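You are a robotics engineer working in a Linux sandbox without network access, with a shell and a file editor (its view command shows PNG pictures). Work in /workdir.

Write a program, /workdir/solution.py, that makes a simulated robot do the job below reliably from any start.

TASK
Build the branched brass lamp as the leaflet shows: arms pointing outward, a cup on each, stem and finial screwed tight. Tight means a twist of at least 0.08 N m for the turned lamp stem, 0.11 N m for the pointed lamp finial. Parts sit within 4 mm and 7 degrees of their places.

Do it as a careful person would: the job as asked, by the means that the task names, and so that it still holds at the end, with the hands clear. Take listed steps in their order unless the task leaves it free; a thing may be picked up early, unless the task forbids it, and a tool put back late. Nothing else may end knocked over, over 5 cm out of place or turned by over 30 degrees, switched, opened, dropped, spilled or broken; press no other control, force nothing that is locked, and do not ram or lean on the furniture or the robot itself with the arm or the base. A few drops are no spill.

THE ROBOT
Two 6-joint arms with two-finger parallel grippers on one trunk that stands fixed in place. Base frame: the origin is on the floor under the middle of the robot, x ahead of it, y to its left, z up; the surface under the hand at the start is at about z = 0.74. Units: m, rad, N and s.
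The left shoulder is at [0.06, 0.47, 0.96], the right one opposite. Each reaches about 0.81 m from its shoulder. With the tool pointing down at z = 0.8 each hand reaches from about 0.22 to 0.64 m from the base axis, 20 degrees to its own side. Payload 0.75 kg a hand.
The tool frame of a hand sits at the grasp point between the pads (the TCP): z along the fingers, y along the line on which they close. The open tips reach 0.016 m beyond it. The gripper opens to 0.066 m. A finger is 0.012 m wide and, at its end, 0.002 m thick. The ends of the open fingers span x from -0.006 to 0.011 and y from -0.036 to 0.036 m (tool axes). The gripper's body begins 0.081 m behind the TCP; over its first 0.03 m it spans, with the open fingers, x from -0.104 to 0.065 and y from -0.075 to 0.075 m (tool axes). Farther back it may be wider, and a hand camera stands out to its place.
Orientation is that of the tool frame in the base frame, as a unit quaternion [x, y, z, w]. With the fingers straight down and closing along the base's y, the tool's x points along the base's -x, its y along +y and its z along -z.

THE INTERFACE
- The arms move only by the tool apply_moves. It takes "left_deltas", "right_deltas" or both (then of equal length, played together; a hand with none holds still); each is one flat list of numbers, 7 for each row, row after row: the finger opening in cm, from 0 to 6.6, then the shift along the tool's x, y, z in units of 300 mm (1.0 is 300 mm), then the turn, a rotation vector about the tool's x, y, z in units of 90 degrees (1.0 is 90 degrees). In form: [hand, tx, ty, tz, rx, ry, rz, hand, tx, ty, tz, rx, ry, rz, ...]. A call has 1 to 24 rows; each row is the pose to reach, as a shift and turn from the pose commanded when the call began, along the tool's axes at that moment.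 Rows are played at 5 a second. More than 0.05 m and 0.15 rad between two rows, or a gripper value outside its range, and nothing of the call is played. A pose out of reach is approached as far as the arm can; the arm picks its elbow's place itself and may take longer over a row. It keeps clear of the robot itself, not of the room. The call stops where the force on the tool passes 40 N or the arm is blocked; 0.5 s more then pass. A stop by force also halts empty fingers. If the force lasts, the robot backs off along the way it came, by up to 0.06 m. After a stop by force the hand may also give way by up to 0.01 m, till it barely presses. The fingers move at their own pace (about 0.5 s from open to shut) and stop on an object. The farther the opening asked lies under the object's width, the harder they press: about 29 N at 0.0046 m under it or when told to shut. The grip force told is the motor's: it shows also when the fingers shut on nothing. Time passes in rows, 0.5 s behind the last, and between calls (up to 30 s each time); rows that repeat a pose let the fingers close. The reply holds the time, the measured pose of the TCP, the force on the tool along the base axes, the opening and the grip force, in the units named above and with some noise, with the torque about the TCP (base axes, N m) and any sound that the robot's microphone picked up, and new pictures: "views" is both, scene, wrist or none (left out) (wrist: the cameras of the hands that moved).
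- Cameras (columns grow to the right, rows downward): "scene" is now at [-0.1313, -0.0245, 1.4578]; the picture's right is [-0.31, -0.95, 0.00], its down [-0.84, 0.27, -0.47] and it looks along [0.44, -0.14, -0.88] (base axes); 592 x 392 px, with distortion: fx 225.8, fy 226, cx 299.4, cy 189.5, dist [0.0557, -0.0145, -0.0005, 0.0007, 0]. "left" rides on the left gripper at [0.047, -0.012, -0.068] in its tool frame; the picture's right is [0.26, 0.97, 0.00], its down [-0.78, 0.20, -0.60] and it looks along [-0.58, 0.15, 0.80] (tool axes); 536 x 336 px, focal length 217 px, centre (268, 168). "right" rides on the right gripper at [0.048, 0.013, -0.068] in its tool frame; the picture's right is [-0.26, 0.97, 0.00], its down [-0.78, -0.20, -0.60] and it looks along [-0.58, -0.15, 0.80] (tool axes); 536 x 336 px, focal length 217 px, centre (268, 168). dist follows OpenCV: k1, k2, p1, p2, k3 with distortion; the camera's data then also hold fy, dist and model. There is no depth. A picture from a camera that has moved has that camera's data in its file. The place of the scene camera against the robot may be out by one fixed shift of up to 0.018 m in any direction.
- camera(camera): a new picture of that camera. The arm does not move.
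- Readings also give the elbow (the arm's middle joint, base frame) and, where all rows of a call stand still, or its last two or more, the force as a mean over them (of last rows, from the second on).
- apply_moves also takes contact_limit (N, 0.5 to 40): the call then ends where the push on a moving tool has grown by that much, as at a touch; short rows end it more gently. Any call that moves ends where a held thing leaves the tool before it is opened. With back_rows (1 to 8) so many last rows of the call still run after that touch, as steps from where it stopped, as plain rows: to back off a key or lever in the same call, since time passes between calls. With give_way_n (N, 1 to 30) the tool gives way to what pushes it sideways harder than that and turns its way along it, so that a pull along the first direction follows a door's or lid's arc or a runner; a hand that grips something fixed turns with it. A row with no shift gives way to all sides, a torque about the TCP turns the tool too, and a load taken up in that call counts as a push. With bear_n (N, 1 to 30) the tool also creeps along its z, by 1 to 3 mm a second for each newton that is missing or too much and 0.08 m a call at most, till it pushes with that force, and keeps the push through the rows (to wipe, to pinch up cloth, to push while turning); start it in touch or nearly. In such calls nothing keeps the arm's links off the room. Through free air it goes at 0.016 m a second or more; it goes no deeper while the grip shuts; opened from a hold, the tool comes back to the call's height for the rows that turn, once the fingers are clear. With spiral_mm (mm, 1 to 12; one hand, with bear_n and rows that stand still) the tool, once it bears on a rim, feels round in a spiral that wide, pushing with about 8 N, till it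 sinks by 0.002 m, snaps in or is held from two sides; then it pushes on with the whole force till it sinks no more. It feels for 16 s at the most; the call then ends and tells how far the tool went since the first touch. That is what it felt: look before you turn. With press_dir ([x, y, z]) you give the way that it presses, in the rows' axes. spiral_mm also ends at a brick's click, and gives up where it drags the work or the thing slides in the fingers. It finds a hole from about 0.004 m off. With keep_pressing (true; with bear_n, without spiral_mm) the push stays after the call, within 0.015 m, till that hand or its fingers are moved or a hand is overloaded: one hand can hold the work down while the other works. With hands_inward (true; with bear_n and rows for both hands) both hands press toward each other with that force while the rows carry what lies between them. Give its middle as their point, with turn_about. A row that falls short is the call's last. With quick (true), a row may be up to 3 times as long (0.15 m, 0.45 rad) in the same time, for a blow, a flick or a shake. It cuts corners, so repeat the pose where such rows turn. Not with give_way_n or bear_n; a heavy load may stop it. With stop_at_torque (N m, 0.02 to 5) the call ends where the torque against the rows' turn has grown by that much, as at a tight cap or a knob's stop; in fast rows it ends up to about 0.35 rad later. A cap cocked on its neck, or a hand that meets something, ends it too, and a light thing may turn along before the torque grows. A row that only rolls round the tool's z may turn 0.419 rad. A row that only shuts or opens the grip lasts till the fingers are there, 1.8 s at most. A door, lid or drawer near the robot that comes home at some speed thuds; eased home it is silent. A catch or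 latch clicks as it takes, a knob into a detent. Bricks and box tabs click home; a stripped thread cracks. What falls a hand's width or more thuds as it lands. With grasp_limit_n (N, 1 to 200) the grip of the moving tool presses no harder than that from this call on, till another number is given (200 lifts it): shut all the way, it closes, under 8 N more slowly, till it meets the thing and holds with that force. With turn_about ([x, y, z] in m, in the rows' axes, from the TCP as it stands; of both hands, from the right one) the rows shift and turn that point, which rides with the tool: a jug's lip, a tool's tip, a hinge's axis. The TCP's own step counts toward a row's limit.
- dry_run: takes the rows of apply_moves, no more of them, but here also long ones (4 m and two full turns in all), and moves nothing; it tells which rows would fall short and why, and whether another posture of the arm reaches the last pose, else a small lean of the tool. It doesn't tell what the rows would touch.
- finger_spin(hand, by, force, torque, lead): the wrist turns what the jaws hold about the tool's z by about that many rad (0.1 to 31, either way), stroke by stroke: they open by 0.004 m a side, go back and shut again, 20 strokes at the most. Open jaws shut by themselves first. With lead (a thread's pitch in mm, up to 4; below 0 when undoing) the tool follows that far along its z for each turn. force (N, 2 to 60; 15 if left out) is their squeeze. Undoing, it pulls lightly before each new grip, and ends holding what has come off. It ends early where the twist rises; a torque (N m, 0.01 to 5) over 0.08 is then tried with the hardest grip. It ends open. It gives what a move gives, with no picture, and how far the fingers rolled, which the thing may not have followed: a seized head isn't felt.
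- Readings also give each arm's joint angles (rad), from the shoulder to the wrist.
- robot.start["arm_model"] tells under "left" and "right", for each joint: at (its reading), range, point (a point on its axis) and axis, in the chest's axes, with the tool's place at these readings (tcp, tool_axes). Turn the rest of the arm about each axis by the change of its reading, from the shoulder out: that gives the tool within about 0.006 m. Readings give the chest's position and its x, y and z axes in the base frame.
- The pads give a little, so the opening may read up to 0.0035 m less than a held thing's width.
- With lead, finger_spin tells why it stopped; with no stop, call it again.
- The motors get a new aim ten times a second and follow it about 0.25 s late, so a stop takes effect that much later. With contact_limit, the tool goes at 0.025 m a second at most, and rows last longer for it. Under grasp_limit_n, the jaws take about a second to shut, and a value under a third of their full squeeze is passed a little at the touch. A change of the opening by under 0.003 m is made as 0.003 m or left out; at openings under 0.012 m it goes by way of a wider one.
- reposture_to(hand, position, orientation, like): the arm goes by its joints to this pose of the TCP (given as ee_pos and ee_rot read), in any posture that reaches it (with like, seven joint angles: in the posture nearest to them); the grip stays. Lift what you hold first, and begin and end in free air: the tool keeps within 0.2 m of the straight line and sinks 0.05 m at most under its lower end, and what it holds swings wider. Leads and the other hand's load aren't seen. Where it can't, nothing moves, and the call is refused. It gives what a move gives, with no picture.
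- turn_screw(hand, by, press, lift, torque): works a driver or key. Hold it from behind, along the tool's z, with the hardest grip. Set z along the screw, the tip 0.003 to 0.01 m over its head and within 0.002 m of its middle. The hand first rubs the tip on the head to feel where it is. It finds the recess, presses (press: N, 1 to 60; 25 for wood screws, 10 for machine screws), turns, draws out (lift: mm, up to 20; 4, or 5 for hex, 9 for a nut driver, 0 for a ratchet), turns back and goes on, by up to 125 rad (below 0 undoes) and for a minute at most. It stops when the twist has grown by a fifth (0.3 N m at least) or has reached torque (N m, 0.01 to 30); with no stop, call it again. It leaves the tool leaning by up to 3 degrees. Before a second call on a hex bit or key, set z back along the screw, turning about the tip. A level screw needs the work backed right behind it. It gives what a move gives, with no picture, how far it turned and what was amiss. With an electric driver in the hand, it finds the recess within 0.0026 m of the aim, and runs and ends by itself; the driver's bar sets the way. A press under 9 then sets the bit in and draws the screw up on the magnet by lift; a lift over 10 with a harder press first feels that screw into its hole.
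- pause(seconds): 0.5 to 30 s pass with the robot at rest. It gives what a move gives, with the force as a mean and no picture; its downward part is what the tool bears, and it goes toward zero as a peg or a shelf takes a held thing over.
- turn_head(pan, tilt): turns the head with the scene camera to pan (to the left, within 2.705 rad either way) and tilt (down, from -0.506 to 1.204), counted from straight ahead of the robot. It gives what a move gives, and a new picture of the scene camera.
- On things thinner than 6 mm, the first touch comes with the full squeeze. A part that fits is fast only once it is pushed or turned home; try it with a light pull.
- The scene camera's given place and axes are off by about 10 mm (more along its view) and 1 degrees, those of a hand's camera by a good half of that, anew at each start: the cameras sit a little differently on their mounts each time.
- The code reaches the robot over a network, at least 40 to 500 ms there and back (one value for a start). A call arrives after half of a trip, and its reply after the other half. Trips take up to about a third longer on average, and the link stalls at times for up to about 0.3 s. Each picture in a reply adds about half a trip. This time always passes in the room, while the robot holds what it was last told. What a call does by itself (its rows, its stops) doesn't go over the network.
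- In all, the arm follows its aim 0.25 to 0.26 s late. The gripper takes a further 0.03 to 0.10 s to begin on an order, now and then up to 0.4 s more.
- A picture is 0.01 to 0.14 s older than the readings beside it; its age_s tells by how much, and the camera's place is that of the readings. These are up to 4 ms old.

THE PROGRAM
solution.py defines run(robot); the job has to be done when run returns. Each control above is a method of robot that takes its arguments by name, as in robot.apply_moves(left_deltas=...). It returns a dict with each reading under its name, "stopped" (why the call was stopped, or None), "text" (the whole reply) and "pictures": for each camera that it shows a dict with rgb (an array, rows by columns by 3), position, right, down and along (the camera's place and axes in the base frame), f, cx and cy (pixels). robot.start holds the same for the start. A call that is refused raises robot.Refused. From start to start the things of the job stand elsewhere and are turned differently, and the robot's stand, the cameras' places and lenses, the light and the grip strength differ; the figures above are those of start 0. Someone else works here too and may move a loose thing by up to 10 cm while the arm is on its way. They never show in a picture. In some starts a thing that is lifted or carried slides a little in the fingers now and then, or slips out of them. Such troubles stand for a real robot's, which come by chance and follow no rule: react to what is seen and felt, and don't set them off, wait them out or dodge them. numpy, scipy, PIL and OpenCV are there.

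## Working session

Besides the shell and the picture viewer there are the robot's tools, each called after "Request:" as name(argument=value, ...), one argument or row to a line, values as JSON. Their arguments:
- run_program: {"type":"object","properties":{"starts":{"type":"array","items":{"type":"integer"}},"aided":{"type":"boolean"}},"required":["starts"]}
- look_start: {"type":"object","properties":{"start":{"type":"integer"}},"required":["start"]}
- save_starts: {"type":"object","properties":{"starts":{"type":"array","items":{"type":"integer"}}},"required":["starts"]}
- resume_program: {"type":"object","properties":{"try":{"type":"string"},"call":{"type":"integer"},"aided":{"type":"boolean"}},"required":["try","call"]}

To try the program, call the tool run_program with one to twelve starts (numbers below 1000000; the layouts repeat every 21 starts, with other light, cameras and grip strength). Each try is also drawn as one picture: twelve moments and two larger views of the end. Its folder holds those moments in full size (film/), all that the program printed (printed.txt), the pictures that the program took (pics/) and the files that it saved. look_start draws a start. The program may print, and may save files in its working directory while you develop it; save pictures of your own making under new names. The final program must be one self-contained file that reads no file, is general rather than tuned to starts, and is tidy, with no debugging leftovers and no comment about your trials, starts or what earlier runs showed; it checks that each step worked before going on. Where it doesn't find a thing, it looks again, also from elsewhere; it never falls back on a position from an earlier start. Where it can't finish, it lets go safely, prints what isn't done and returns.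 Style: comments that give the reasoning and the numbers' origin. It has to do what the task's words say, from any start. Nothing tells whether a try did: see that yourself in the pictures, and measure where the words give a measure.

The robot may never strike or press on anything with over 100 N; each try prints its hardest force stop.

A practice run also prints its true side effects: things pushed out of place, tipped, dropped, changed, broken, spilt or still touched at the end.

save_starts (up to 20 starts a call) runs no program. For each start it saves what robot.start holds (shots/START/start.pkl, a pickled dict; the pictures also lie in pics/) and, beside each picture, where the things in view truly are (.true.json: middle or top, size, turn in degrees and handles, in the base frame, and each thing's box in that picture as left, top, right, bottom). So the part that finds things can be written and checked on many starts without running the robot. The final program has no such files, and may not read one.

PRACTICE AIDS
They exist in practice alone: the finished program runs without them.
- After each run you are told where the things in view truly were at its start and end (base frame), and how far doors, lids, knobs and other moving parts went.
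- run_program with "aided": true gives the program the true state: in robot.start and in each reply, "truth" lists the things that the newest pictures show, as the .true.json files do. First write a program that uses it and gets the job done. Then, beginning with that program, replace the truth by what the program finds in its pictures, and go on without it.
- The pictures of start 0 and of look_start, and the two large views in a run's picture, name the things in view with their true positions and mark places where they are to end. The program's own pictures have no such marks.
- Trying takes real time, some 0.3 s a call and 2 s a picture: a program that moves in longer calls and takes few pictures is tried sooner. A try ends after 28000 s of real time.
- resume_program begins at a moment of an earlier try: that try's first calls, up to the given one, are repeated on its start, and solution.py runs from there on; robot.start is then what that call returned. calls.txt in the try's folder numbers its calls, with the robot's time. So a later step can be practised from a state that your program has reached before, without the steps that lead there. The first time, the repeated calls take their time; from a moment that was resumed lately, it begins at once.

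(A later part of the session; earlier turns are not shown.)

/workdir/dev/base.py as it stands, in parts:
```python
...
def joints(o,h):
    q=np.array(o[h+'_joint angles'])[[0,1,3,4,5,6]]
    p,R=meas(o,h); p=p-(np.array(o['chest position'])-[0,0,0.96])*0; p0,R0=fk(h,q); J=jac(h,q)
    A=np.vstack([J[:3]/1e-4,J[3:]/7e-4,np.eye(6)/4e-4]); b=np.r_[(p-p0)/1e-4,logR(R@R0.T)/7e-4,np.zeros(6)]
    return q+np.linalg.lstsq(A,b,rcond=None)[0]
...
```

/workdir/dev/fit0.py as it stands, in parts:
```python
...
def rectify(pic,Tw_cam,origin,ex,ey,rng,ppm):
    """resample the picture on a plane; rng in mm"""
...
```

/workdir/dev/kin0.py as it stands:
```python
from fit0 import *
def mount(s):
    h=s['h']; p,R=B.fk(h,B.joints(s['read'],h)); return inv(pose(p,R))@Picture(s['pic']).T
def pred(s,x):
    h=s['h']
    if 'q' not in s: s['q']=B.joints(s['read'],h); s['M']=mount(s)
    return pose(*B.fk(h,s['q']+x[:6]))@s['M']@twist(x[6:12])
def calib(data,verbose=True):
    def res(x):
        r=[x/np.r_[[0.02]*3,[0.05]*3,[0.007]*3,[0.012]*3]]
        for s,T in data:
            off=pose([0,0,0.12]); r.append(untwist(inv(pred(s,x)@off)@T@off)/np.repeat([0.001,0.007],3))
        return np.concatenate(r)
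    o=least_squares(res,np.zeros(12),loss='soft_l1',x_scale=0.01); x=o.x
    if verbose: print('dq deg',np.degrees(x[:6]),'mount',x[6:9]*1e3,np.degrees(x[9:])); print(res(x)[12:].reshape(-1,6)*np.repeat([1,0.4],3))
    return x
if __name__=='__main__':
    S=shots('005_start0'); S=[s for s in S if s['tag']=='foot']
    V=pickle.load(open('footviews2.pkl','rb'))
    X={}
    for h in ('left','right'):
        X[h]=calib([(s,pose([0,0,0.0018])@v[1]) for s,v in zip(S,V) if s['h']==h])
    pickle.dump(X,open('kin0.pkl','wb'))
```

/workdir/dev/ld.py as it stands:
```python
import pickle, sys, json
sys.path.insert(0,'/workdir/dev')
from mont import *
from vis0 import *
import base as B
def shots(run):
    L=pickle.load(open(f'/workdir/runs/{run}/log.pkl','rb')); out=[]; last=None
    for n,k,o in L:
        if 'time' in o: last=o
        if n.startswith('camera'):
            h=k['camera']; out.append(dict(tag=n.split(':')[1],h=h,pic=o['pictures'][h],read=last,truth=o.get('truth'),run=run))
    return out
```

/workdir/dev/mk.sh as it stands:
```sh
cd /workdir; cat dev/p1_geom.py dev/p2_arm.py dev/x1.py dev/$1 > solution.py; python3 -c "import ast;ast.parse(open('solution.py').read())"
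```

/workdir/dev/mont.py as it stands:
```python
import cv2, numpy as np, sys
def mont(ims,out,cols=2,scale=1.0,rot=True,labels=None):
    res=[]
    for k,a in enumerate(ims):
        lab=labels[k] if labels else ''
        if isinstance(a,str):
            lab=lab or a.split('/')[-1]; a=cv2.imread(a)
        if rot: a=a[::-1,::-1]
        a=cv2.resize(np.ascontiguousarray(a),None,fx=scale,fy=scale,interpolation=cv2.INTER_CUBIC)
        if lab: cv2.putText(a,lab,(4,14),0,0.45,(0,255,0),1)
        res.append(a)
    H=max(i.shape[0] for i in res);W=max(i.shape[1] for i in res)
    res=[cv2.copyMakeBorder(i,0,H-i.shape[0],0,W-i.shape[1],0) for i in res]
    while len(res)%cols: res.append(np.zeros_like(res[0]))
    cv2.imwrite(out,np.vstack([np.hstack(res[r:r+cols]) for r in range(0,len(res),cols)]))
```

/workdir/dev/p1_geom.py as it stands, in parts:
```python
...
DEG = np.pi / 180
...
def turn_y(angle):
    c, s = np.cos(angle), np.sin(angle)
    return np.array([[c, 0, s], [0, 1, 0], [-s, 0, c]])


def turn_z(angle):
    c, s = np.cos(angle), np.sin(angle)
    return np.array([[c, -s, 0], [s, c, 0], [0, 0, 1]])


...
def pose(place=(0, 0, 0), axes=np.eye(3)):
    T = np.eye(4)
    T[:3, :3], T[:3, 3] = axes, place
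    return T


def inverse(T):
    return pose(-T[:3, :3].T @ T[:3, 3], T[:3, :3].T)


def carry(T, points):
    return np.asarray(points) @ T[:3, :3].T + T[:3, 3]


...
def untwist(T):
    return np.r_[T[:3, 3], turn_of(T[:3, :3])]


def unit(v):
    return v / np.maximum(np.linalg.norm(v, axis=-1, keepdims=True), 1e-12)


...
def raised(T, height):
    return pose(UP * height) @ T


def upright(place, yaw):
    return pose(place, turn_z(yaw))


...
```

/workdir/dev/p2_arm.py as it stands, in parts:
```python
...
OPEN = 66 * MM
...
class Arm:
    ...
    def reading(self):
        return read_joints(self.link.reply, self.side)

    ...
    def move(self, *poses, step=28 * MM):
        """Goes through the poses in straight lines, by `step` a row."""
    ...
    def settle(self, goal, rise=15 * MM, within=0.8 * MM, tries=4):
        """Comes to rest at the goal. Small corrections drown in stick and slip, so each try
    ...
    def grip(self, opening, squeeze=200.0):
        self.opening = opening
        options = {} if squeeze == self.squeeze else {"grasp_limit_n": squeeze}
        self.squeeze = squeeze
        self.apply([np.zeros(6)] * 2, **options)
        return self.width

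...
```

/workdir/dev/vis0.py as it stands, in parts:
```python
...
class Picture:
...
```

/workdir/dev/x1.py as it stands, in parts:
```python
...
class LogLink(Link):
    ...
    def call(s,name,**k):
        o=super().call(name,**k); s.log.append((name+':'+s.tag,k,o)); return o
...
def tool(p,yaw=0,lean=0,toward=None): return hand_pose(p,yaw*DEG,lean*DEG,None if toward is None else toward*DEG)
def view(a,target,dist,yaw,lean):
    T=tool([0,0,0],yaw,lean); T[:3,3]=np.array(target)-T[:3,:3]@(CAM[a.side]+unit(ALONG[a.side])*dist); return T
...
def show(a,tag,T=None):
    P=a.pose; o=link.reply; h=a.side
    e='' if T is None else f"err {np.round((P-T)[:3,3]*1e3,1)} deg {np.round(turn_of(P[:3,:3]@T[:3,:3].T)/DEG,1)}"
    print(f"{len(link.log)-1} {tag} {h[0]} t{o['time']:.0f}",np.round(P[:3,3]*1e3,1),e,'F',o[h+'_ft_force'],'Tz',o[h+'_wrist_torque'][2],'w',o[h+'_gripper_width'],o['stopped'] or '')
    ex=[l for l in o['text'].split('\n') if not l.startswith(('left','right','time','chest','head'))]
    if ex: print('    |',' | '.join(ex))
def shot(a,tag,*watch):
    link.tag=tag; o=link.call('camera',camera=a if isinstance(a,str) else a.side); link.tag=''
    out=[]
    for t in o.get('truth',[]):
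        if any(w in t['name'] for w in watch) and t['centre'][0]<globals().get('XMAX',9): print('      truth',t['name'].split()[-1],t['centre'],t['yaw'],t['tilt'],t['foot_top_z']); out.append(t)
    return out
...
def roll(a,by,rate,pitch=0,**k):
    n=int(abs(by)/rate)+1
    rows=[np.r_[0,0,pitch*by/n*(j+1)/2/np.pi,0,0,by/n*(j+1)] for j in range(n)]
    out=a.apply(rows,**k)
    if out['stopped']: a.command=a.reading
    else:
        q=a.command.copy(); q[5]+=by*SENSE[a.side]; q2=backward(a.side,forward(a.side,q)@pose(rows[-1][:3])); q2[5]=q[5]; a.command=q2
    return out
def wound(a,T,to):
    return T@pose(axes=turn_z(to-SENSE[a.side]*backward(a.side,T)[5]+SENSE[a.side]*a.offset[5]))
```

View /workdir/view/a.png

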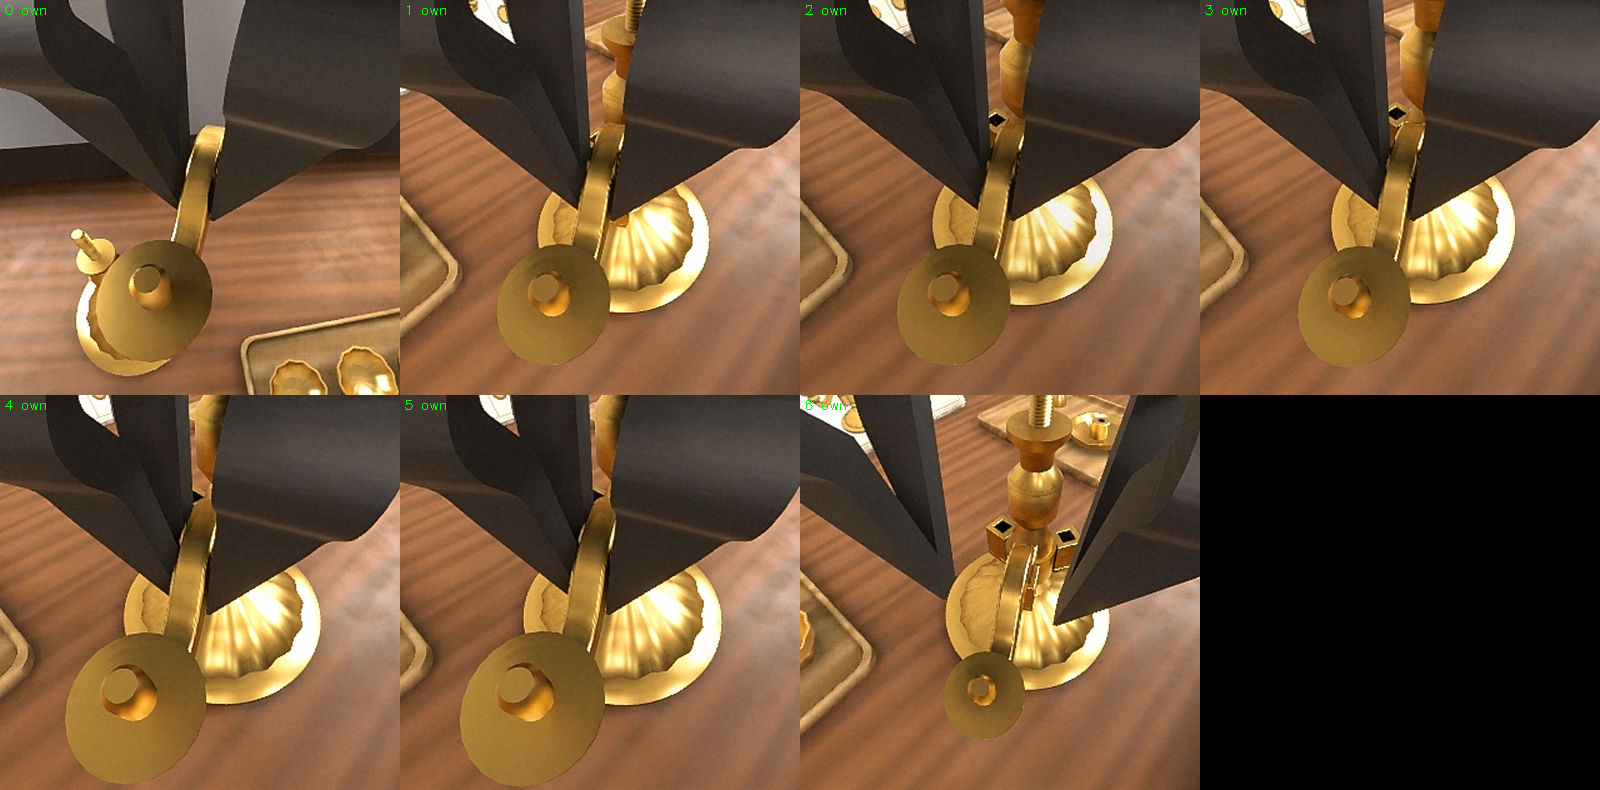

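```bash
cd /workdir/dev; cat > t12.py <<'E'
from kin0 import *
X=pickle.load(open('kin0.pkl','rb'))
s=shots('013_start0')[5]; T=pred(s,X['right']); pic=Picture(s['pic'])
Hd=pose(*B.fk('left',B.joints(s['read'],'left')+X['left'][:6])); c=carry(Hd,np.array([-0.025,0,0.038])); ex=Hd[:3,0].copy(); ex[2]=0
a=rectify(pic,T,c,ex,[0,0,1],(-15,85,-5,65),14)
cv2.imwrite('/workdir/view/a.png',a)
E
python3 t12.py
```

```text
(no output)
```

View /workdir/view/a.png

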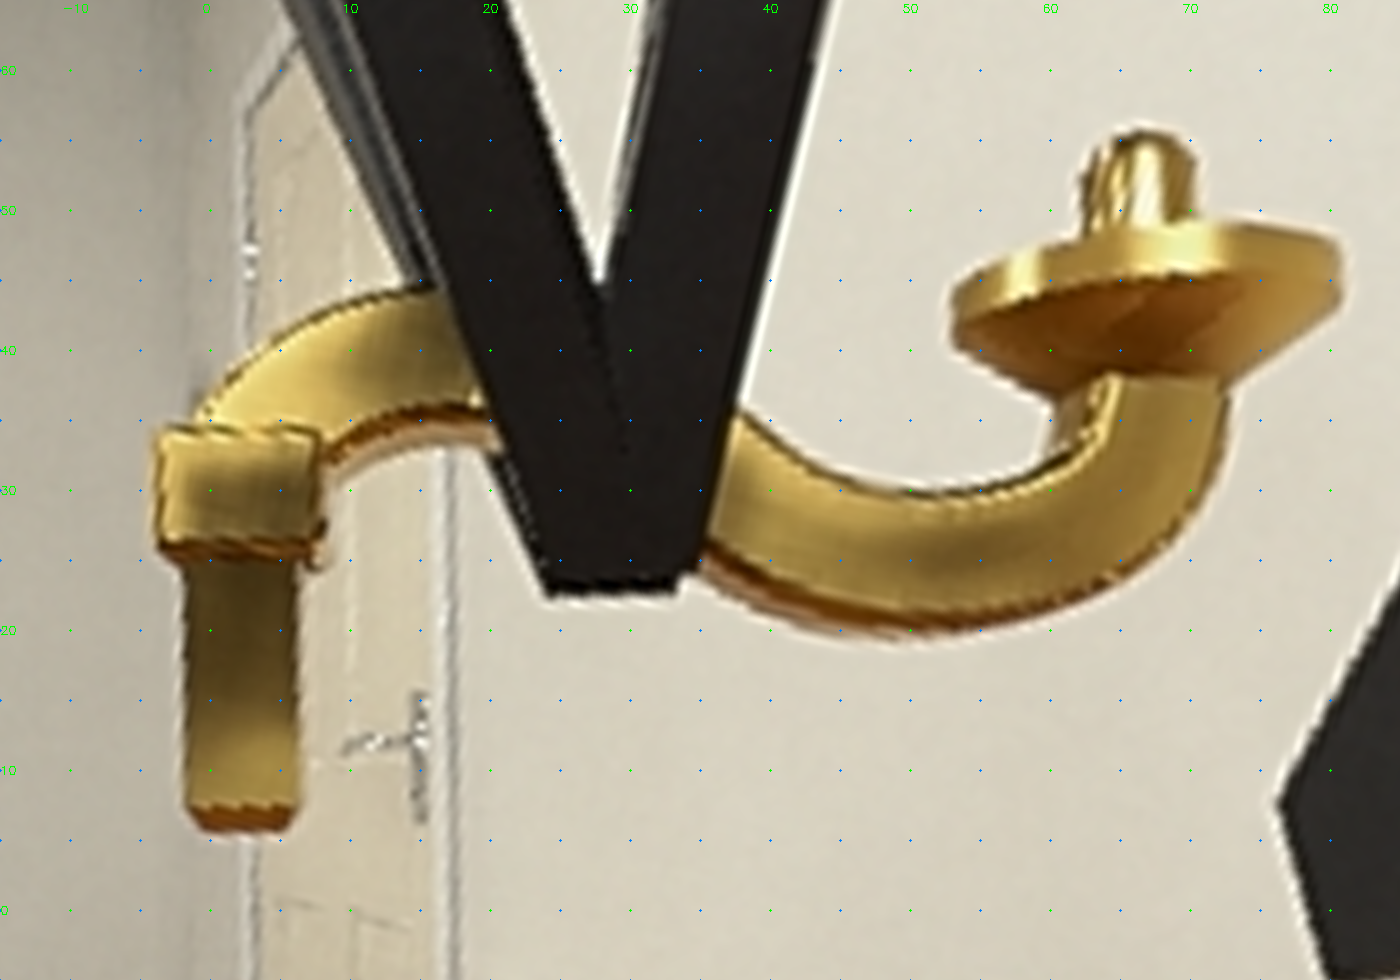

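```bash
cd /workdir/dev; cat > e9.py <<'E'
def main(robot):
    f,a=sorted(shot(L,'own','foot','curved'),key=lambda t:t['name'])
    A=pose(a['centre'],turn_z(a['yaw']*DEG)@turn_y(-a['tilt']*DEG))@pose([-0.040,0,-0.0055]); H=inverse(A)@L.pose; print(untwist(inverse(H)))
    S=upright([*f['centre'][:2],0.816],(f['yaw']+90+120)*DEG)@pose([0.0219,0,0])@H
    L.move(raised(S,0.04)); L.settle(raised(S,0.024)); show(L,'over',raised(S,0.024)); shot(L,'own','foot','curved')
    for dz in (0.012,0.006,0.0,-0.003):
        L.move(raised(S,dz),step=0.002); show(L,'down',S); shot(L,'own','foot','curved')
    L.grip(0.04); L.move(raised(S,0.05)); shot(L,'own','foot','curved')
XMAX=0.42
E
sh mk.sh e9.py; grep -n camera ../runs/014_start0/calls.txt | tail -8
```

```text
95:95 187.3 s camera
98:98 196.8 s camera
104:104 210.9 s camera
106:106 214.0 s camera
108:108 216.6 s camera
110:110 219.9 s camera
112:112 222.3 s camera
115:115 225.8 s camera
```

Request:
resume_program(
  try="014_start0",
  call=103,
  aided=true,
)

```text
start 0: the program ran to its end; ended at 229 s after 15 calls; force stops 0; side effects: none; picture: runs/015_start0/film.png
truly, at the start (base frame, m): brass lamp foot middle [0.445, -0.034, 0.783], turned -77.0 degrees; curved lamp arm middle [0.526, 0.252, 0.773], turned 3.0 degrees; small lamp cup middle [0.426, 0.254, 0.76], turned -87.0 degrees; curved lamp arm middle [0.529, 0.197, 0.773], turned 3.0 degrees; small lamp cup middle [0.429, 0.192, 0.76], turned -87.0 degrees; curved lamp arm middle [0.531, 0.142, 0.773], turned 3.0 degrees; small lamp cup middle [0.432, 0.131, 0.76], turned -87.0 degrees; five-spout lamp dish middle [0.441, -0.259, 0.756], turned -94.0 degrees; turned lamp stem middle [0.543, -0.225, 0.795], turned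 -94.0 degrees; pointed lamp finial middle [0.538, -0.305, 0.772], turned -94.0 degrees; lamp arm tray middle [0.489, 0.195, 0.753], turned -87.0 degrees; lamp stem tray middle [0.483, -0.262, 0.748], turned -94.0 degrees
truly, at the end (base frame, m): brass lamp foot middle [0.338, -0.012, 0.783], turned -90.0 degrees; curved lamp arm middle [0.526, 0.252, 0.773], turned 3.0 degrees; small lamp cup middle [0.426, 0.254, 0.76], turned -87.0 degrees; curved lamp arm middle [0.316, 0.03, 0.786], turned 120.0 degrees; small lamp cup middle [0.429, 0.192, 0.76], turned -87.0 degrees; curved lamp arm middle [0.531, 0.142, 0.773], turned 3.0 degrees; small lamp cup middle [0.432, 0.131, 0.76], turned -87.0 degrees; five-spout lamp dish middle [0.433, -0.264, 0.756], turned -93.0 degrees; turned lamp stem middle [0.338, -0.012, 0.866], turned 94.0 degrees; pointed lamp finial middle [0.531, -0.309, 0.772], turned -93.0 degrees; lamp stem tray middle [0.475, -0.266, 0.748], turned -93.0 degrees; lamp arm tray middle [0.489, 0.195, 0.753], turned -87.0 degrees; branched lamp leaflet middle [0.733, -0.008, 0.873], turned -88.0 degrees
      truth foot [0.338, -0.012, 0.783] -90.0 0 [0.74, 0.827]
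      truth arm [0.31, 0.04, 0.849] 120.0 2 [0.823, 0.875]
[-0.0274  0.0011  0.0146 -3.1406 -0.0021  0.0618]
3 over l t215 [311.8  30.3 852.3] err [-0.3 -0.3 -1.2] deg [-0.1  0.1 -0.4] F [0.5, -1.2, 1.7] Tz 0.03 w 0.0096 
      truth foot [0.338, -0.012, 0.783] -90.0 0 [0.74, 0.827]
      truth arm [0.307, 0.042, 0.844] 119.0 4 [0.817, 0.871]
5 down l t218 [313.1  30.4 843.5] err [ 1.1 -0.2 14. ] deg [-0.4 -0.5  0.2] F [-0.3, -1.8, 2.9] Tz 0.04 w 0.0096 
      truth foot [0.338, -0.012, 0.783] -90.0 0 [0.74, 0.827]
      truth arm [0.308, 0.041, 0.835] 119.0 7 [0.806, 0.865]
7 down l t220 [312.4  30.9 836.7] err [0.4 0.3 7.2] deg [-0.1  0.   0.1] F [-3.7, 4.8, 4.8] Tz 0.01 w 0.0096 
      truth foot [0.338, -0.012, 0.783] -90.0 0 [0.74, 0.827]
      truth arm [0.307, 0.042, 0.827] 120.0 14 [0.793, 0.862]
9 down l t222 [312.   31.2 834.9] err [-0.1  0.7  5.4] deg [ 0.1 -0.   0.3] F [-2.9, 3.5, 13.4] Tz 0.08 w 0.0096 
      truth foot [0.338, -0.012, 0.783] -90.0 0 [0.74, 0.827]
      truth arm [0.307, 0.043, 0.825] 120.0 18 [0.789, 0.861]
11 down l t225 [311.8  31.6 820.5] err [-0.2  1.  -9. ] deg [0.3 0.1 0.3] F [0.3, 1.0, 3.1] Tz 0.07 w 0.0096 
      truth foot [0.338, -0.012, 0.783] -90.0 0 [0.74, 0.827]
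      truth arm [0.307, 0.043, 0.81] 119.0 41 [0.764, 0.855]
      truth foot [0.338, -0.012, 0.783] -90.0 0 [0.74, 0.827]
      truth arm [0.316, 0.03, 0.786] 120.0 86 [0.743, 0.829]
```

```bash
cd /workdir/dev; cat > e10.py <<'E'
def main(robot):
    R.move(tool([0.33,-0.25,0.98],0))
    def look(tag):
        o=link.call('camera',camera='left'); t=min([t for t in o['truth'] if 'curved' in t['name']],key=lambda t:np.linalg.norm(t['centre']-L.pose[:3,3]))
        c=carry(inverse(L.pose),t['centre'])*1e3; link.log[-1]=('camera:'+tag,)+link.log[-1][1:]
        return f"{tag}: {t['tilt']}/{round((t['foot_top_z'][1]-t['foot_top_z'][0])*1e3)} z{c[2]:.0f}"
    L.move(tool([0.45,0.25,0.95],90))
    for k,(c,gx,tip) in enumerate((([0.526,0.252],0.016,0.010),([0.529,0.197],0.025,0.0),([0.531,0.142],0.0,0.002))):
        A=upright([*c,0.767],3*DEG)@pose([-0.040,0,0]); H=tool([gx,0,tip+0.016],180); G=A@H
        L.move(raised(G,0.06)); L.grip(0.032); L.settle(G,rise=0.02); L.grip(0); out=[look('shut')]
        L.move(raised(G,0.04),step=0.004); out.append(look('lift'))
        for i in range(2): link.call('pause',seconds=15); out.append(look('wait'))
        for i in range(3):
            P=tool([0.33,0.15,0.92],270); L.move(raised(G,0.1),P); out.append(look('far')); L.settle(raised(P,-0.05),tries=2,within=0); out.append(look('settled')); L.move(raised(G,0.1))
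        print(gx,tip,'w',L.width,' | '.join(out))
        L.move(tool([0.30,0.2+0.05*k,0.85],180)); L.move(tool([0.30,0.2+0.05*k,0.80],180)); L.grip(0.04); L.move(tool([0.30,0.2+0.05*k,0.9],180)); look('laid')
E
sh mk.sh e10.py
```

```text
(no output)
```

Request:
run_program(
  starts=[0],
  aided=true,
)

```text
start 0: the program ran to its end; ended at 333 s after 109 calls; force stops 0; side effects: none; picture: runs/016_start0/film.png
truly, at the start (base frame, m): brass lamp foot middle [0.445, -0.034, 0.783], turned -77.0 degrees; curved lamp arm middle [0.526, 0.252, 0.773], turned 3.0 degrees; small lamp cup middle [0.426, 0.254, 0.76], turned -87.0 degrees; curved lamp arm middle [0.529, 0.197, 0.773], turned 3.0 degrees; small lamp cup middle [0.429, 0.192, 0.76], turned -87.0 degrees; curved lamp arm middle [0.531, 0.142, 0.773], turned 3.0 degrees; small lamp cup middle [0.432, 0.131, 0.76], turned -87.0 degrees; five-spout lamp dish middle [0.441, -0.259, 0.756], turned -94.0 degrees; turned lamp stem middle [0.543, -0.225, 0.795], turned -94.0 degrees; pointed lamp finial middle [0.538, -0.305, 0.772], turned -94.0 degrees; lamp arm tray middle [0.489, 0.195, 0.753], turned -87.0 degrees; lamp stem tray middle [0.483, -0.262, 0.748], turned -94.0 degrees
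truly, at the end (base frame, m): brass lamp foot middle [0.445, -0.034, 0.783], turned -77.0 degrees; curved lamp arm middle [0.309, 0.204, 0.755], turned -10.0 degrees; small lamp cup middle [0.424, 0.255, 0.76], turned -87.0 degrees; curved lamp arm middle [0.295, 0.251, 0.755], turned -2.0 degrees; small lamp cup middle [0.427, 0.193, 0.76], turned -87.0 degrees; curved lamp arm middle [0.326, 0.317, 0.749], turned -38.0 degrees; small lamp cup middle [0.43, 0.131, 0.76], turned -87.0 degrees; five-spout lamp dish middle [0.441, -0.259, 0.756], turned -94.0 degrees; turned lamp stem middle [0.543, -0.225, 0.795], turned -94.0 degrees; pointed lamp finial middle [0.538, -0.305, 0.772], turned -94.0 degrees; lamp arm tray middle [0.487, 0.195, 0.753], turned -87.0 degrees; lamp stem tray middle [0.483, -0.262, 0.748], turned -94.0 degrees
0.016 0.01 w 0.0096 shut: 1/50 z20 | lift: 1/50 z19 | wait: 1/50 z20 | wait: 1/50 z20 | far: 0/49 z19 | settled: 1/50 z20 | far: 0/50 z19 | settled: 1/50 z19 | far: 0/49 z20 | settled: 0/49 z20
0.025 0.0 w 0.0096 shut: 1/50 z8 | lift: 1/49 z8 | wait: 1/49 z8 | wait: 1/49 z8 | far: 0/49 z8 | settled: 0/49 z9 | far: 0/49 z8 | settled: 1/49 z8 | far: 0/49 z8 | settled: 0/49 z9
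0.0 0.002 w 0.0112 shut: 0/49 z9 | lift: 1/50 z10 | wait: 1/50 z10 | wait: 1/50 z10 | far: 1/50 z9 | settled: 0/49 z10 | far: 6/58 z15 | settled: 6/57 z14 | far: 9/61 z16 | settled: 9/61 z16
```

```bash
cd /workdir/dev; cat > e11.py <<'E'
def observe(a,b,depth,tag,*watch):
    c=carry(a.pose,[0,0,depth]); s=1 if b is R else -1
    for y,le in ((70,62),(75,45)):
        b.move(view(b,c,0.135,s*y,le)); shot(b,tag,*watch)
    b.move(tool([0.33,-s*0.28,0.99],s*45))
def main(robot):
    R.move(raised(R.pose,0.12)); f=shot(R,'foot','foot')[0]; F=np.array([*f['centre'][:2],0.74])
    # dish
    G=tool([0.433,-0.264,0.745+0.009+0.016],30); R.move(raised(G,0.2),raised(G,0.06)); R.grip(0.04); shot(R,'dish','dish'); R.settle(G); R.grip(0); show(R,'shut',G); shot(R,'dish held','dish')
    R.move(raised(G,0.03),step=0.004); shot(R,'dish lifted','dish'); R.move(raised(G,0.22),tool([0.36,-0.08,0.99],-15)); observe(R,L,0.015,'dish','dish')
    S=tool(F+[0,0,0.142+0.025],50); R.move(raised(S,0.06)); R.settle(raised(S,0.038)); show(R,'over',S); shot(R,'dish over','dish','foot')
    for dz in (0.02,0.0,-0.004): R.move(raised(S,dz),step=0.003); show(R,'down',S); shot(R,'dish down','dish')
    R.grip(0.04); R.move(raised(S,0.07)); R.grip(OPEN); shot(R,'dish on','dish','foot')
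    # finial
    G=tool([0.531,-0.309,0.745+0.020+0.016],20); R.move(raised(G,0.2),raised(G,0.06)); R.settle(G); shot(R,'finial'); R.grip(0); show(R,'shut',G); shot(R,'finial held','finial')
    R.move(raised(G,0.03),step=0.004); shot(R,'finial lifted','finial'); R.move(raised(G,0.22),tool([0.36,-0.08,1.0],-15)); observe(R,L,0.015,'finial','finial')
    T=wound(R,tool(F+[0,0,0.176+0.036+0.005]),-2.85)
    R.move(raised(T,0.02)); R.settle(T); show(R,'over',T); shot(R,'finial over','foot','finial')
    R.move(raised(T,-0.017),step=0.002); show(R,'down',T); shot(R,'finial down','finial')
    for stroke in range(5):
        q0=R.reading[5]
        for part in range(2):
            o=roll(R,2.85,0.2,0.00125,stop_at_torque=0.2)
            if o['stopped']: break
        show(R,'turn %.3f'%(R.reading[5]-q0)); R.grip(OPEN)
        if o['stopped']: break
        roll(R,-5.7,0.4); t=shot(R,'own','finial')[0]
        T=wound(R,tool(np.array(t['centre'])+[0,0,0.009]),-2.85); R.settle(T,rise=0.012); R.grip(0)
    R.move(raised(R.pose,0.04)); shot(R,'finial on','foot','finial','dish')
    R.move(tool([0.33,-0.28,0.99],45))
    # cup
    G=tool([0.426,0.254,0.745+0.020+0.016],-87); L.move(raised(G,0.2),raised(G,0.06)); shot(L,'cup'); L.settle(G); shot(L,'cup at'); L.grip(0); show(L,'shut',G); shot(L,'cup held')
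    L.move(raised(G,0.03),step=0.004); shot(L,'cup lifted'); L.move(raised(G,0.22),tool([0.37,0.07,1.0],15)); observe(L,R,0.02,'cup')
    S=tool([0.526+0.025,0.252+0.0013,0.767+0.0195+0.036],-87); L.move(raised(S,0.1)); L.settle(raised(S,0.016)); show(L,'over',S); cup()
    for dz in (0.004,0,-0.004,-0.010): L.move(raised(S,dz),step=0.002); show(L,'down',S); cup()
    L.grip(OPEN); L.move(raised(S,0.05)); cup()
def cup():
    link.tag='cup on'; o=link.call('camera',camera='left'); link.tag=''
    print('    ',[(t['centre'],t['tilt']) for t in o['truth'] if t['centre'][1]>0.23 and t['centre'][0]>0.5])
E
sh mk.sh e11.py
```

```text
(no output)
```

Request:
resume_program(
  try="011_start0",
  call=76,
  aided=true,
)

```text
start 0: the program ran to its end; ended at 379 s after 101 calls; force stops 1, the hardest at 40 N; side effects: lamp finial is still touched; picture: runs/017_start0/film.png
truly, at the start (base frame, m): brass lamp foot middle [0.445, -0.034, 0.783], turned -77.0 degrees; curved lamp arm middle [0.526, 0.252, 0.773], turned 3.0 degrees; small lamp cup middle [0.426, 0.254, 0.76], turned -87.0 degrees; curved lamp arm middle [0.529, 0.197, 0.773], turned 3.0 degrees; small lamp cup middle [0.429, 0.192, 0.76], turned -87.0 degrees; curved lamp arm middle [0.531, 0.142, 0.773], turned 3.0 degrees; small lamp cup middle [0.432, 0.131, 0.76], turned -87.0 degrees; five-spout lamp dish middle [0.441, -0.259, 0.756], turned -94.0 degrees; turned lamp stem middle [0.543, -0.225, 0.795], turned -94.0 degrees; pointed lamp finial middle [0.538, -0.305, 0.772], turned -94.0 degrees; lamp arm tray middle [0.489, 0.195, 0.753], turned -87.0 degrees; lamp stem tray middle [0.483, -0.262, 0.748], turned -94.0 degrees
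truly, at the end (base frame, m): brass lamp foot middle [0.342, -0.038, 0.784], turned -106.0 degrees; curved lamp arm middle [0.526, 0.252, 0.773], turned 3.0 degrees; small lamp cup middle [0.426, 0.254, 0.76], turned -87.0 degrees; curved lamp arm middle [0.529, 0.197, 0.773], turned 3.0 degrees; small lamp cup middle [0.429, 0.192, 0.76], turned -87.0 degrees; curved lamp arm middle [0.531, 0.142, 0.773], turned 3.0 degrees; small lamp cup middle [0.432, 0.131, 0.76], turned -87.0 degrees; five-spout lamp dish middle [0.341, -0.037, 0.895], turned -89.0 degrees; turned lamp stem middle [0.341, -0.037, 0.867], turned 78.0 degrees; pointed lamp finial middle [0.341, -0.036, 0.935], turned -102.0 degrees; lamp arm tray middle [0.489, 0.195, 0.753], turned -87.0 degrees; lamp stem tray middle [0.475, -0.267, 0.748], turned -93.0 degrees; branched lamp leaflet middle [0.733, -0.008, 0.873], turned -88.0 degrees
1.1 22.9] deg [ 0.4 -0.3 -0.1] F [1.6, 2.2, 2.4] Tz -0.02 w 0.0214 
      truth dish [0.337, -0.012, 0.915] -73.0 0 [0.904, 0.926]
28 down r t208 [339.3 -11.1 909.2] err [1.3 0.9 2.2] deg [ 0.2 -0.2 -0.1] F [1.6, 3.6, 2.4] Tz -0.01 w 0.0214 
      truth dish [0.337, -0.012, 0.894] -73.0 0 [0.883, 0.906]
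30 down r t210 [339.5 -11.3 908.7] err [1.5 0.7 1.7] deg [ 0.7 -0.5 -0.1] F [4.8, 6.7, 13.4] Tz 0.01 w 0.0214 
      truth dish [0.338, -0.012, 0.894] -73.0 0 [0.883, 0.905]
      truth foot [0.338, -0.012, 0.783] -90.0 0 [0.74, 0.827]
      truth dish [0.338, -0.012, 0.894] -73.0 0 [0.883, 0.905]
40 shut r t228 [ 531.7 -309.2  780.3] err [ 0.7 -0.2 -0.7] deg [-0.  -0.3  0.4] F [3.5, 1.4, 6.2] Tz 0.0 w 0.0218 
      truth finial [0.531, -0.31, 0.772] -93.0 0 [0.745, 0.799]
      truth finial [0.529, -0.31, 0.8] -94.0 1 [0.773, 0.827]
      truth finial [0.359, -0.081, 0.99] -128.0 1 [0.963, 1.017]
      truth finial [0.359, -0.081, 0.99] -128.0 1 [0.963, 1.017]
54 over r t265 [338.1 -12.2 956.4] err [ 0.1 -0.2 -0.6] deg [-0.  -0.2  0.2] F [5.9, 9.3, -0.2] Tz 0.0 w 0.0218 
      truth foot [0.338, -0.012, 0.783] -90.0 0 [0.74, 0.827]
      truth finial [0.337, -0.012, 0.947] 106.0 1 [0.92, 0.974]
56 down r t268 [339.  -11.6 950.8] err [ 1.   0.4 -6.2] deg [ 0.7 -0.5  0.2] F [-0.5, -0.9, 12.4] Tz 0.01 w 0.0218 
      truth finial [0.338, -0.012, 0.94] 99.0 0 [0.913, 0.967]
59 turn 5.699 r t277 [338.9 -11.5 948.7]  F [0.8, 2.8, 17.5] Tz 0.04 w 0.0218 
      truth finial [0.338, -0.012, 0.938] 130.0 0 [0.911, 0.965]
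66 turn 5.695 r t295 [338.5 -12.5 943.9]  F [4.0, 6.0, 0.2] Tz 0.01 w 0.0218 
      truth finial [0.338, -0.012, 0.937] 164.0 0 [0.91, 0.964]
76 turn 5.686 r t321 [338.6 -12.6 943.5]  F [-1.6, -1.8, 1.7] Tz 0.04 w 0.0218 
      truth finial [0.338, -0.012, 0.936] -163.0 0 [0.909, 0.963]
83 turn 5.695 r t339 [338.8 -12.5 943.6]  F [4.4, 9.3, -0.2] Tz 0.02 w 0.0218 
      truth finial [0.338, -0.012, 0.935] -128.0 0 [0.908, 0.962]
90 turn 5.693 r t357 [339.5 -12.9 940.3]  F [4.3, 7.1, 10.0] Tz 0.04 w 0.0218 
      truth finial [0.339, -0.013, 0.934] -95.0 0 [0.907, 0.961]
      truth foot [0.338, -0.017, 0.807] -91.0 1 [0.762, 0.851]
      truth dish [0.337, -0.016, 0.917] -74.0 1 [0.906, 0.929]
      truth finial [0.338, -0.015, 0.957] -94.0 1 [0.93, 0.984]
TROUBLE the right arm was stopped: stopped in row 4 (right hand): the force on the tool passed its limit at 40 N (the readings are from after the stop); the commanded pose is now the measured one
```

```bash
cd /workdir; head -n 36 runs/017_start0/printed.txt | cut -c1-150
```

```text
      truth foot [0.338, -0.012, 0.783] -90.0 0 [0.74, 0.827]
      truth dish [0.433, -0.264, 0.756] -93.0 0 [0.745, 0.767]
10 shut r t167 [ 434.9 -262.3  770.1] err [1.9 1.7 0.1] deg [ 0.4 -0.4  0.3] F [-5.8, -2.9, 1.6] Tz -0.01 w 0.0214 
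      truth dish [0.433, -0.264, 0.756] -93.0 0 [0.745, 0.767]
      truth dish [0.429, -0.267, 0.784] -94.0 1 [0.772, 0.796]
      truth dish [0.354, -0.078, 0.974] -138.0 1 [0.963, 0.986]
      truth dish [0.354, -0.078, 0.974] -138.0 1 [0.963, 0.986]
24 over r t202 [338.3 -12.1 946.9] err [ 0.3 -0.1 39.9] deg [-0.  -0.1 -0.1] F [1.4, 2.6, 1.1] Tz -0.02 w 0.0214 
      truth foot [0.338, -0.012, 0.783] -90.0 0 [0.74, 0.827]
      truth dish [0.336, -0.014, 0.932] -73.0 1 [0.921, 0.944]
26 down r t204 [339.1 -10.9 929.9] err [ 1.1  1.1 22.9] deg [ 0.4 -0.3 -0.1] F [1.6, 2.2, 2.4] Tz -0.02 w 0.0214 
      truth dish [0.337, -0.012, 0.915] -73.0 0 [0.904, 0.926]
28 down r t208 [339.3 -11.1 909.2] err [1.3 0.9 2.2] deg [ 0.2 -0.2 -0.1] F [1.6, 3.6, 2.4] Tz -0.01 w 0.0214 
      truth dish [0.337, -0.012, 0.894] -73.0 0 [0.883, 0.906]
30 down r t210 [339.5 -11.3 908.7] err [1.5 0.7 1.7] deg [ 0.7 -0.5 -0.1] F [4.8, 6.7, 13.4] Tz 0.01 w 0.0214 
      truth dish [0.338, -0.012, 0.894] -73.0 0 [0.883, 0.905]
      truth foot [0.338, -0.012, 0.783] -90.0 0 [0.74, 0.827]
      truth dish [0.338, -0.012, 0.894] -73.0 0 [0.883, 0.905]
40 shut r t228 [ 531.7 -309.2  780.3] err [ 0.7 -0.2 -0.7] deg [-0.  -0.3  0.4] F [3.5, 1.4, 6.2] Tz 0.0 w 0.0218 
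      truth finial [0.531, -0.31, 0.772] -93.0 0 [0.745, 0.799]
      truth finial [0.529, -0.31, 0.8] -94.0 1 [0.773, 0.827]
      truth finial [0.359, -0.081, 0.99] -128.0 1 [0.963, 1.017]
      truth finial [0.359, -0.081, 0.99] -128.0 1 [0.963, 1.017]
54 over r t265 [338.1 -12.2 956.4] err [ 0.1 -0.2 -0.6] deg [-0.  -0.2  0.2] F [5.9, 9.3, -0.2] Tz 0.0 w 0.0218 
      truth foot [0.338, -0.012, 0.783] -90.0 0 [0.74, 0.827]
      truth finial [0.337, -0.012, 0.947] 106.0 1 [0.92, 0.974]
56 down r t268 [339.  -11.6 950.8] err [ 1.   0.4 -6.2] deg [ 0.7 -0.5  0.2] F [-0.5, -0.9, 12.4] Tz 0.01 w 0.0218 
      truth finial [0.338, -0.012, 0.94] 99.0 0 [0.913, 0.967]
59 turn 5.699 r t277 [338.9 -11.5 948.7]  F [0.8, 2.8, 17.5] Tz 0.04 w 0.0218 
      truth finial [0.338, -0.012, 0.938] 130.0 0 [0.911, 0.965]
66 turn 5.695 r t295 [338.5 -12.5 943.9]  F [4.0, 6.0, 0.2] Tz 0.01 w 0.0218 
      truth finial [0.338, -0.012, 0.937] 164.0 0 [0.91, 0.964]
76 turn 5.686 r t321 [338.6 -12.6 943.5]  F [-1.6, -1.8, 1.7] Tz 0.04 w 0.0218 
      truth finial [0.338, -0.012, 0.936] -163.0 0 [0.909, 0.963]
83 turn 5.695 r t339 [338.8 -12.5 943.6]  F [4.4, 9.3, -0.2] Tz 0.02 w 0.0218 
      truth finial [0.338, -0.012, 0.935] -128.0 0 [0.908, 0.962]
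```

```bash
cd /workdir/dev; python3 - <<'E'
s=open('e11.py').read(); a=s.index('    R.move(raised(R.pose,0.12))'); b=s.index("    R.move(tool([0.33,-0.28,0.99],45))\n    # cup")
open('e12.py','w').write(s[:a]+s[b:])
E
sh mk.sh e12.py
```

```text
(no output)
```

Request:
run_program(
  starts=[0],
  aided=true,
)

```text
start 0: the program ran to its end; ended at 80 s after 38 calls; force stops 0; side effects: none; picture: runs/018_start0/film.png
truly, at the start (base frame, m): brass lamp foot middle [0.445, -0.034, 0.783], turned -77.0 degrees; curved lamp arm middle [0.526, 0.252, 0.773], turned 3.0 degrees; small lamp cup middle [0.426, 0.254, 0.76], turned -87.0 degrees; curved lamp arm middle [0.529, 0.197, 0.773], turned 3.0 degrees; small lamp cup middle [0.429, 0.192, 0.76], turned -87.0 degrees; curved lamp arm middle [0.531, 0.142, 0.773], turned 3.0 degrees; small lamp cup middle [0.432, 0.131, 0.76], turned -87.0 degrees; five-spout lamp dish middle [0.441, -0.259, 0.756], turned -94.0 degrees; turned lamp stem middle [0.543, -0.225, 0.795], turned -94.0 degrees; pointed lamp finial middle [0.538, -0.305, 0.772], turned -94.0 degrees; lamp arm tray middle [0.489, 0.195, 0.753], turned -87.0 degrees; lamp stem tray middle [0.483, -0.262, 0.748], turned -94.0 degrees
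truly, at the end (base frame, m): brass lamp foot middle [0.445, -0.034, 0.783], turned -77.0 degrees; curved lamp arm middle [0.526, 0.252, 0.773], turned 2.0 degrees; small lamp cup middle [0.554, 0.253, 0.802], turned -81.0 degrees; curved lamp arm middle [0.529, 0.197, 0.773], turned 3.0 degrees; small lamp cup middle [0.429, 0.192, 0.76], turned -87.0 degrees; curved lamp arm middle [0.531, 0.142, 0.773], turned 3.0 degrees; small lamp cup middle [0.432, 0.131, 0.76], turned -87.0 degrees; five-spout lamp dish middle [0.441, -0.259, 0.756], turned -94.0 degrees; turned lamp stem middle [0.543, -0.225, 0.795], turned -94.0 degrees; pointed lamp finial middle [0.538, -0.305, 0.772], turned -94.0 degrees; lamp arm tray middle [0.489, 0.195, 0.753], turned -87.0 degrees; lamp stem tray middle [0.483, -0.262, 0.748], turned -94.0 degrees; branched lamp leaflet middle [0.733, -0.008, 0.873], turned -88.0 degrees
10 shut l t24 [425.5 255.8 778.9] err [-0.5  1.8 -2.1] deg [ 0.2  0.  -0.3] F [0.2, -0.4, 0.7] Tz 0.03 w 0.0454 
26 over l t65 [551.  253.1 838.5] err [ 0.  -0.2 16. ] deg [ 0.1  0.1 -0. ] F [0.9, -1.1, 2.1] Tz 0.03 w 0.0454 
     [([0.526, 0.252, 0.773], 0), ([0.553, 0.251, 0.824], 2)]
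28 down l t68 [551.5 253.2 826.7] err [ 0.5 -0.1  4.2] deg [ 0.2  0.1 -0. ] F [1.4, -1.2, 2.4] Tz 0.02 w 0.0454 
     [([0.526, 0.252, 0.773], 0), ([0.554, 0.251, 0.812], 2)]
30 down l t70 [552.6 253.6 824.8] err [1.6 0.3 2.3] deg [ 0.1 -0.3 -0.2] F [6.5, -2.7, 3.5] Tz -0.02 w 0.0451 
     [([0.527, 0.252, 0.773], 3), ([0.554, 0.251, 0.811], 3)]
32 down l t72 [552.4 252.5 821.1] err [ 1.4 -0.8 -1.4] deg [-0.4 -0.9  0.2] F [-0.6, 1.1, 6.6] Tz 0.0 w 0.0442 
     [([0.527, 0.252, 0.773], 4), ([0.554, 0.25, 0.811], 2)]
34 down l t75 [548.8 252.1 811.6] err [ -2.2  -1.2 -10.9] deg [ 0.2  0.6 -0.6] F [-5.9, 3.1, 1.5] Tz -0.01 w 0.0426 
     [([0.526, 0.252, 0.773], 0), ([0.553, 0.252, 0.805], 8)]
     [([0.526, 0.252, 0.773], 0), ([0.554, 0.253, 0.802], 0)]
```

```bash
cd /workdir/dev; python3 - <<'E'
from ld import *
A=shots('017_start0'); Bq=shots('018_start0')
print([(i,s['tag']) for i,s in enumerate(A)],[(i,s['tag']) for i,s in enumerate(Bq)])
sel=[A[i] for i in (2,4,5,6,10,12,14,15,16)]+[Bq[i] for i in (1,2,3,4,5,7)]
mont([s['pic']['rgb'][::-1,::-1,::-1][0:336,110:430] for s in sel],'/workdir/view/a.png',5,1,rot=False,labels=[s['tag'] for s in sel])
E
```

```text
[(0, 'foot'), (1, 'dish'), (2, 'dish held'), (3, 'dish lifted'), (4, 'dish'), (5, 'dish'), (6, 'dish over'), (7, 'dish down'), (8, 'dish down'), (9, 'dish down'), (10, 'dish on'), (11, 'finial'), (12, 'finial held'), (13, 'finial lifted'), (14, 'finial'), (15, 'finial'), (16, 'finial over'), (17, 'finial down'), (18, 'own'), (19, 'own'), (20, 'own'), (21, 'own'), (22, 'own'), (23, 'finial on')] [(0, 'cup'), (1, 'cup at'), (2, 'cup held'), (3, 'cup lifted'), (4, 'cup'), (5, 'cup'), (6, 'cup on'), (7, 'cup on'), (8, 'cup on'), (9, 'cup on'), (10, 'cup on'), (11, 'cup on')]
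```

View /workdir/view/a.png

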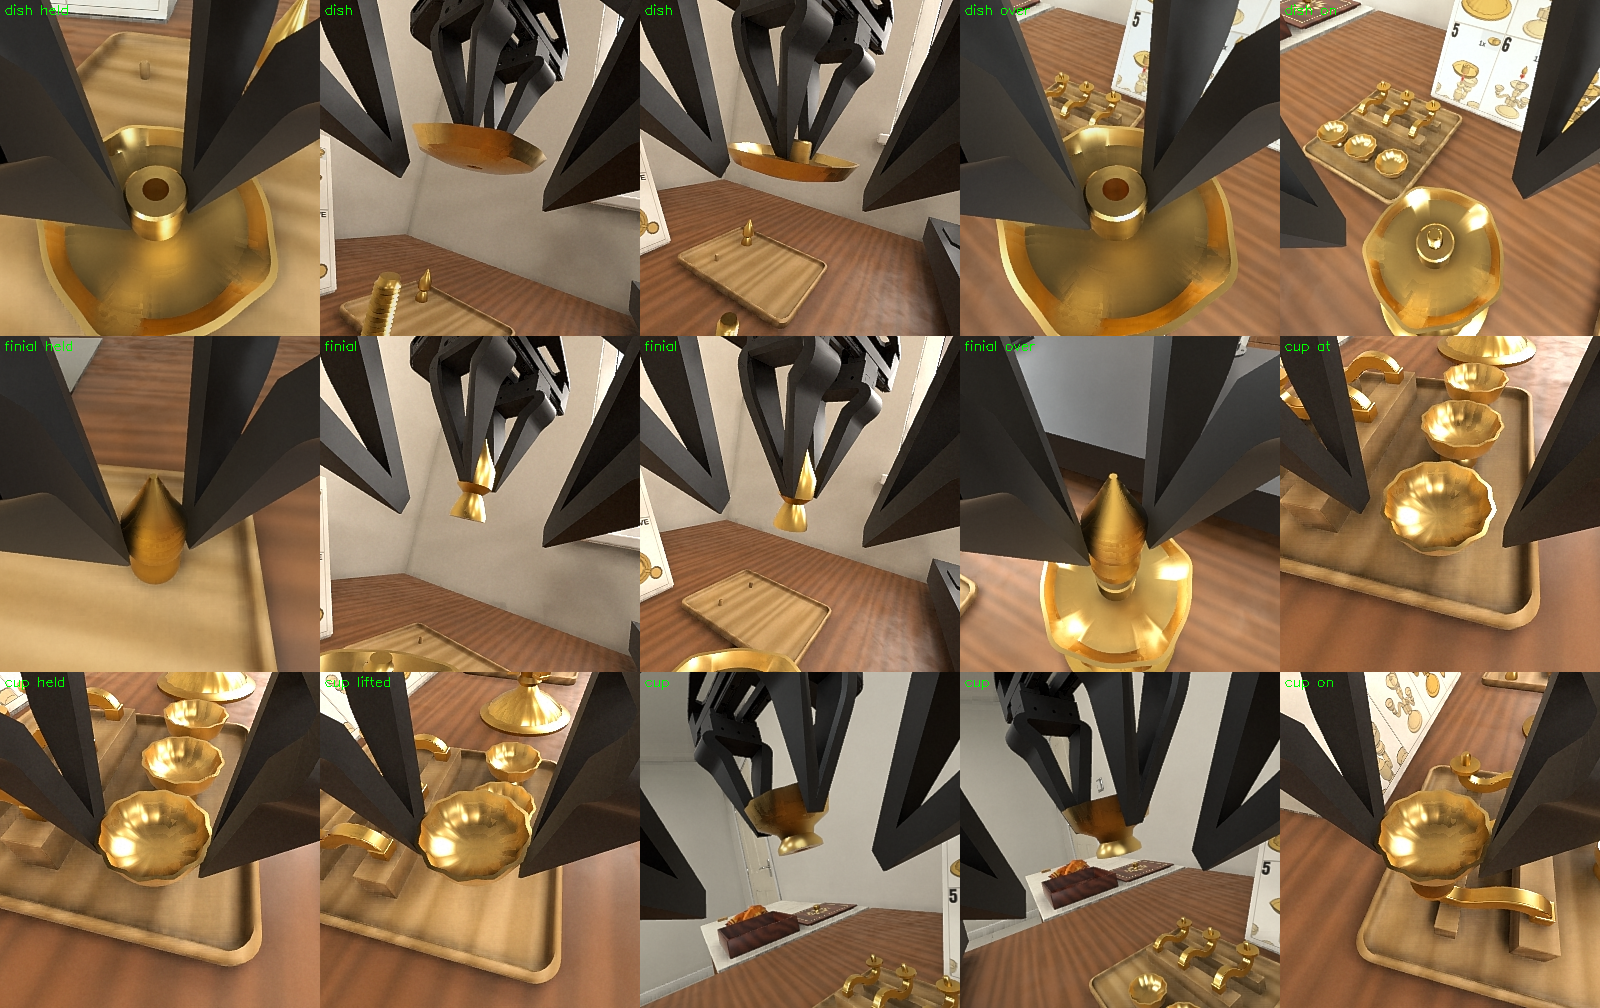

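```bash
cd /workdir/dev; cat > t13.py <<'E'
from kin0 import *
X=pickle.load(open('kin0.pkl','rb'))
def base_of(s,name):
    t=min([t for t in s['truth'] if name in t['name']],key=lambda t:-t['centre'][2]); return np.array(t['centre'])-[0,0,t['size'][2]/2]
def side(s,name,rng,ppm):
    T=pred(s,X[s['h']]); c=base_of(s,name); return rectify(Picture(s['pic']),T,c,unit(np.cross(c-T[:3,3],[0,0,1])),[0,0,1],rng,ppm)
if __name__=='__main__':
    A=shots('017_start0'); Bq=shots('018_start0'); C=shots('008_start0')
    a=np.hstack([side(C[0],'turned',(-18,18,-8,72),8),side(C[5],'turned',(-18,18,-8,72),8),side(A[14],'finial',(-18,18,-8,72),8),np.vstack([side(Bq[4],'cup',(-30,30,-4,36),8),side(Bq[5],'cup',(-30,30,-4,36),8)])])
    b=np.hstack([side(A[4],'dish',(-48,48,-12,28),7),side(A[5],'dish',(-48,48,-12,28),7)])
    mont([a,b],'/workdir/view/a.png',1,1,rot=False); im=cv2.imread('/workdir/view/a.png'); cv2.imwrite('/workdir/view/a.png',im[:930])
E
python3 t13.py
```

```text
(no output)
```

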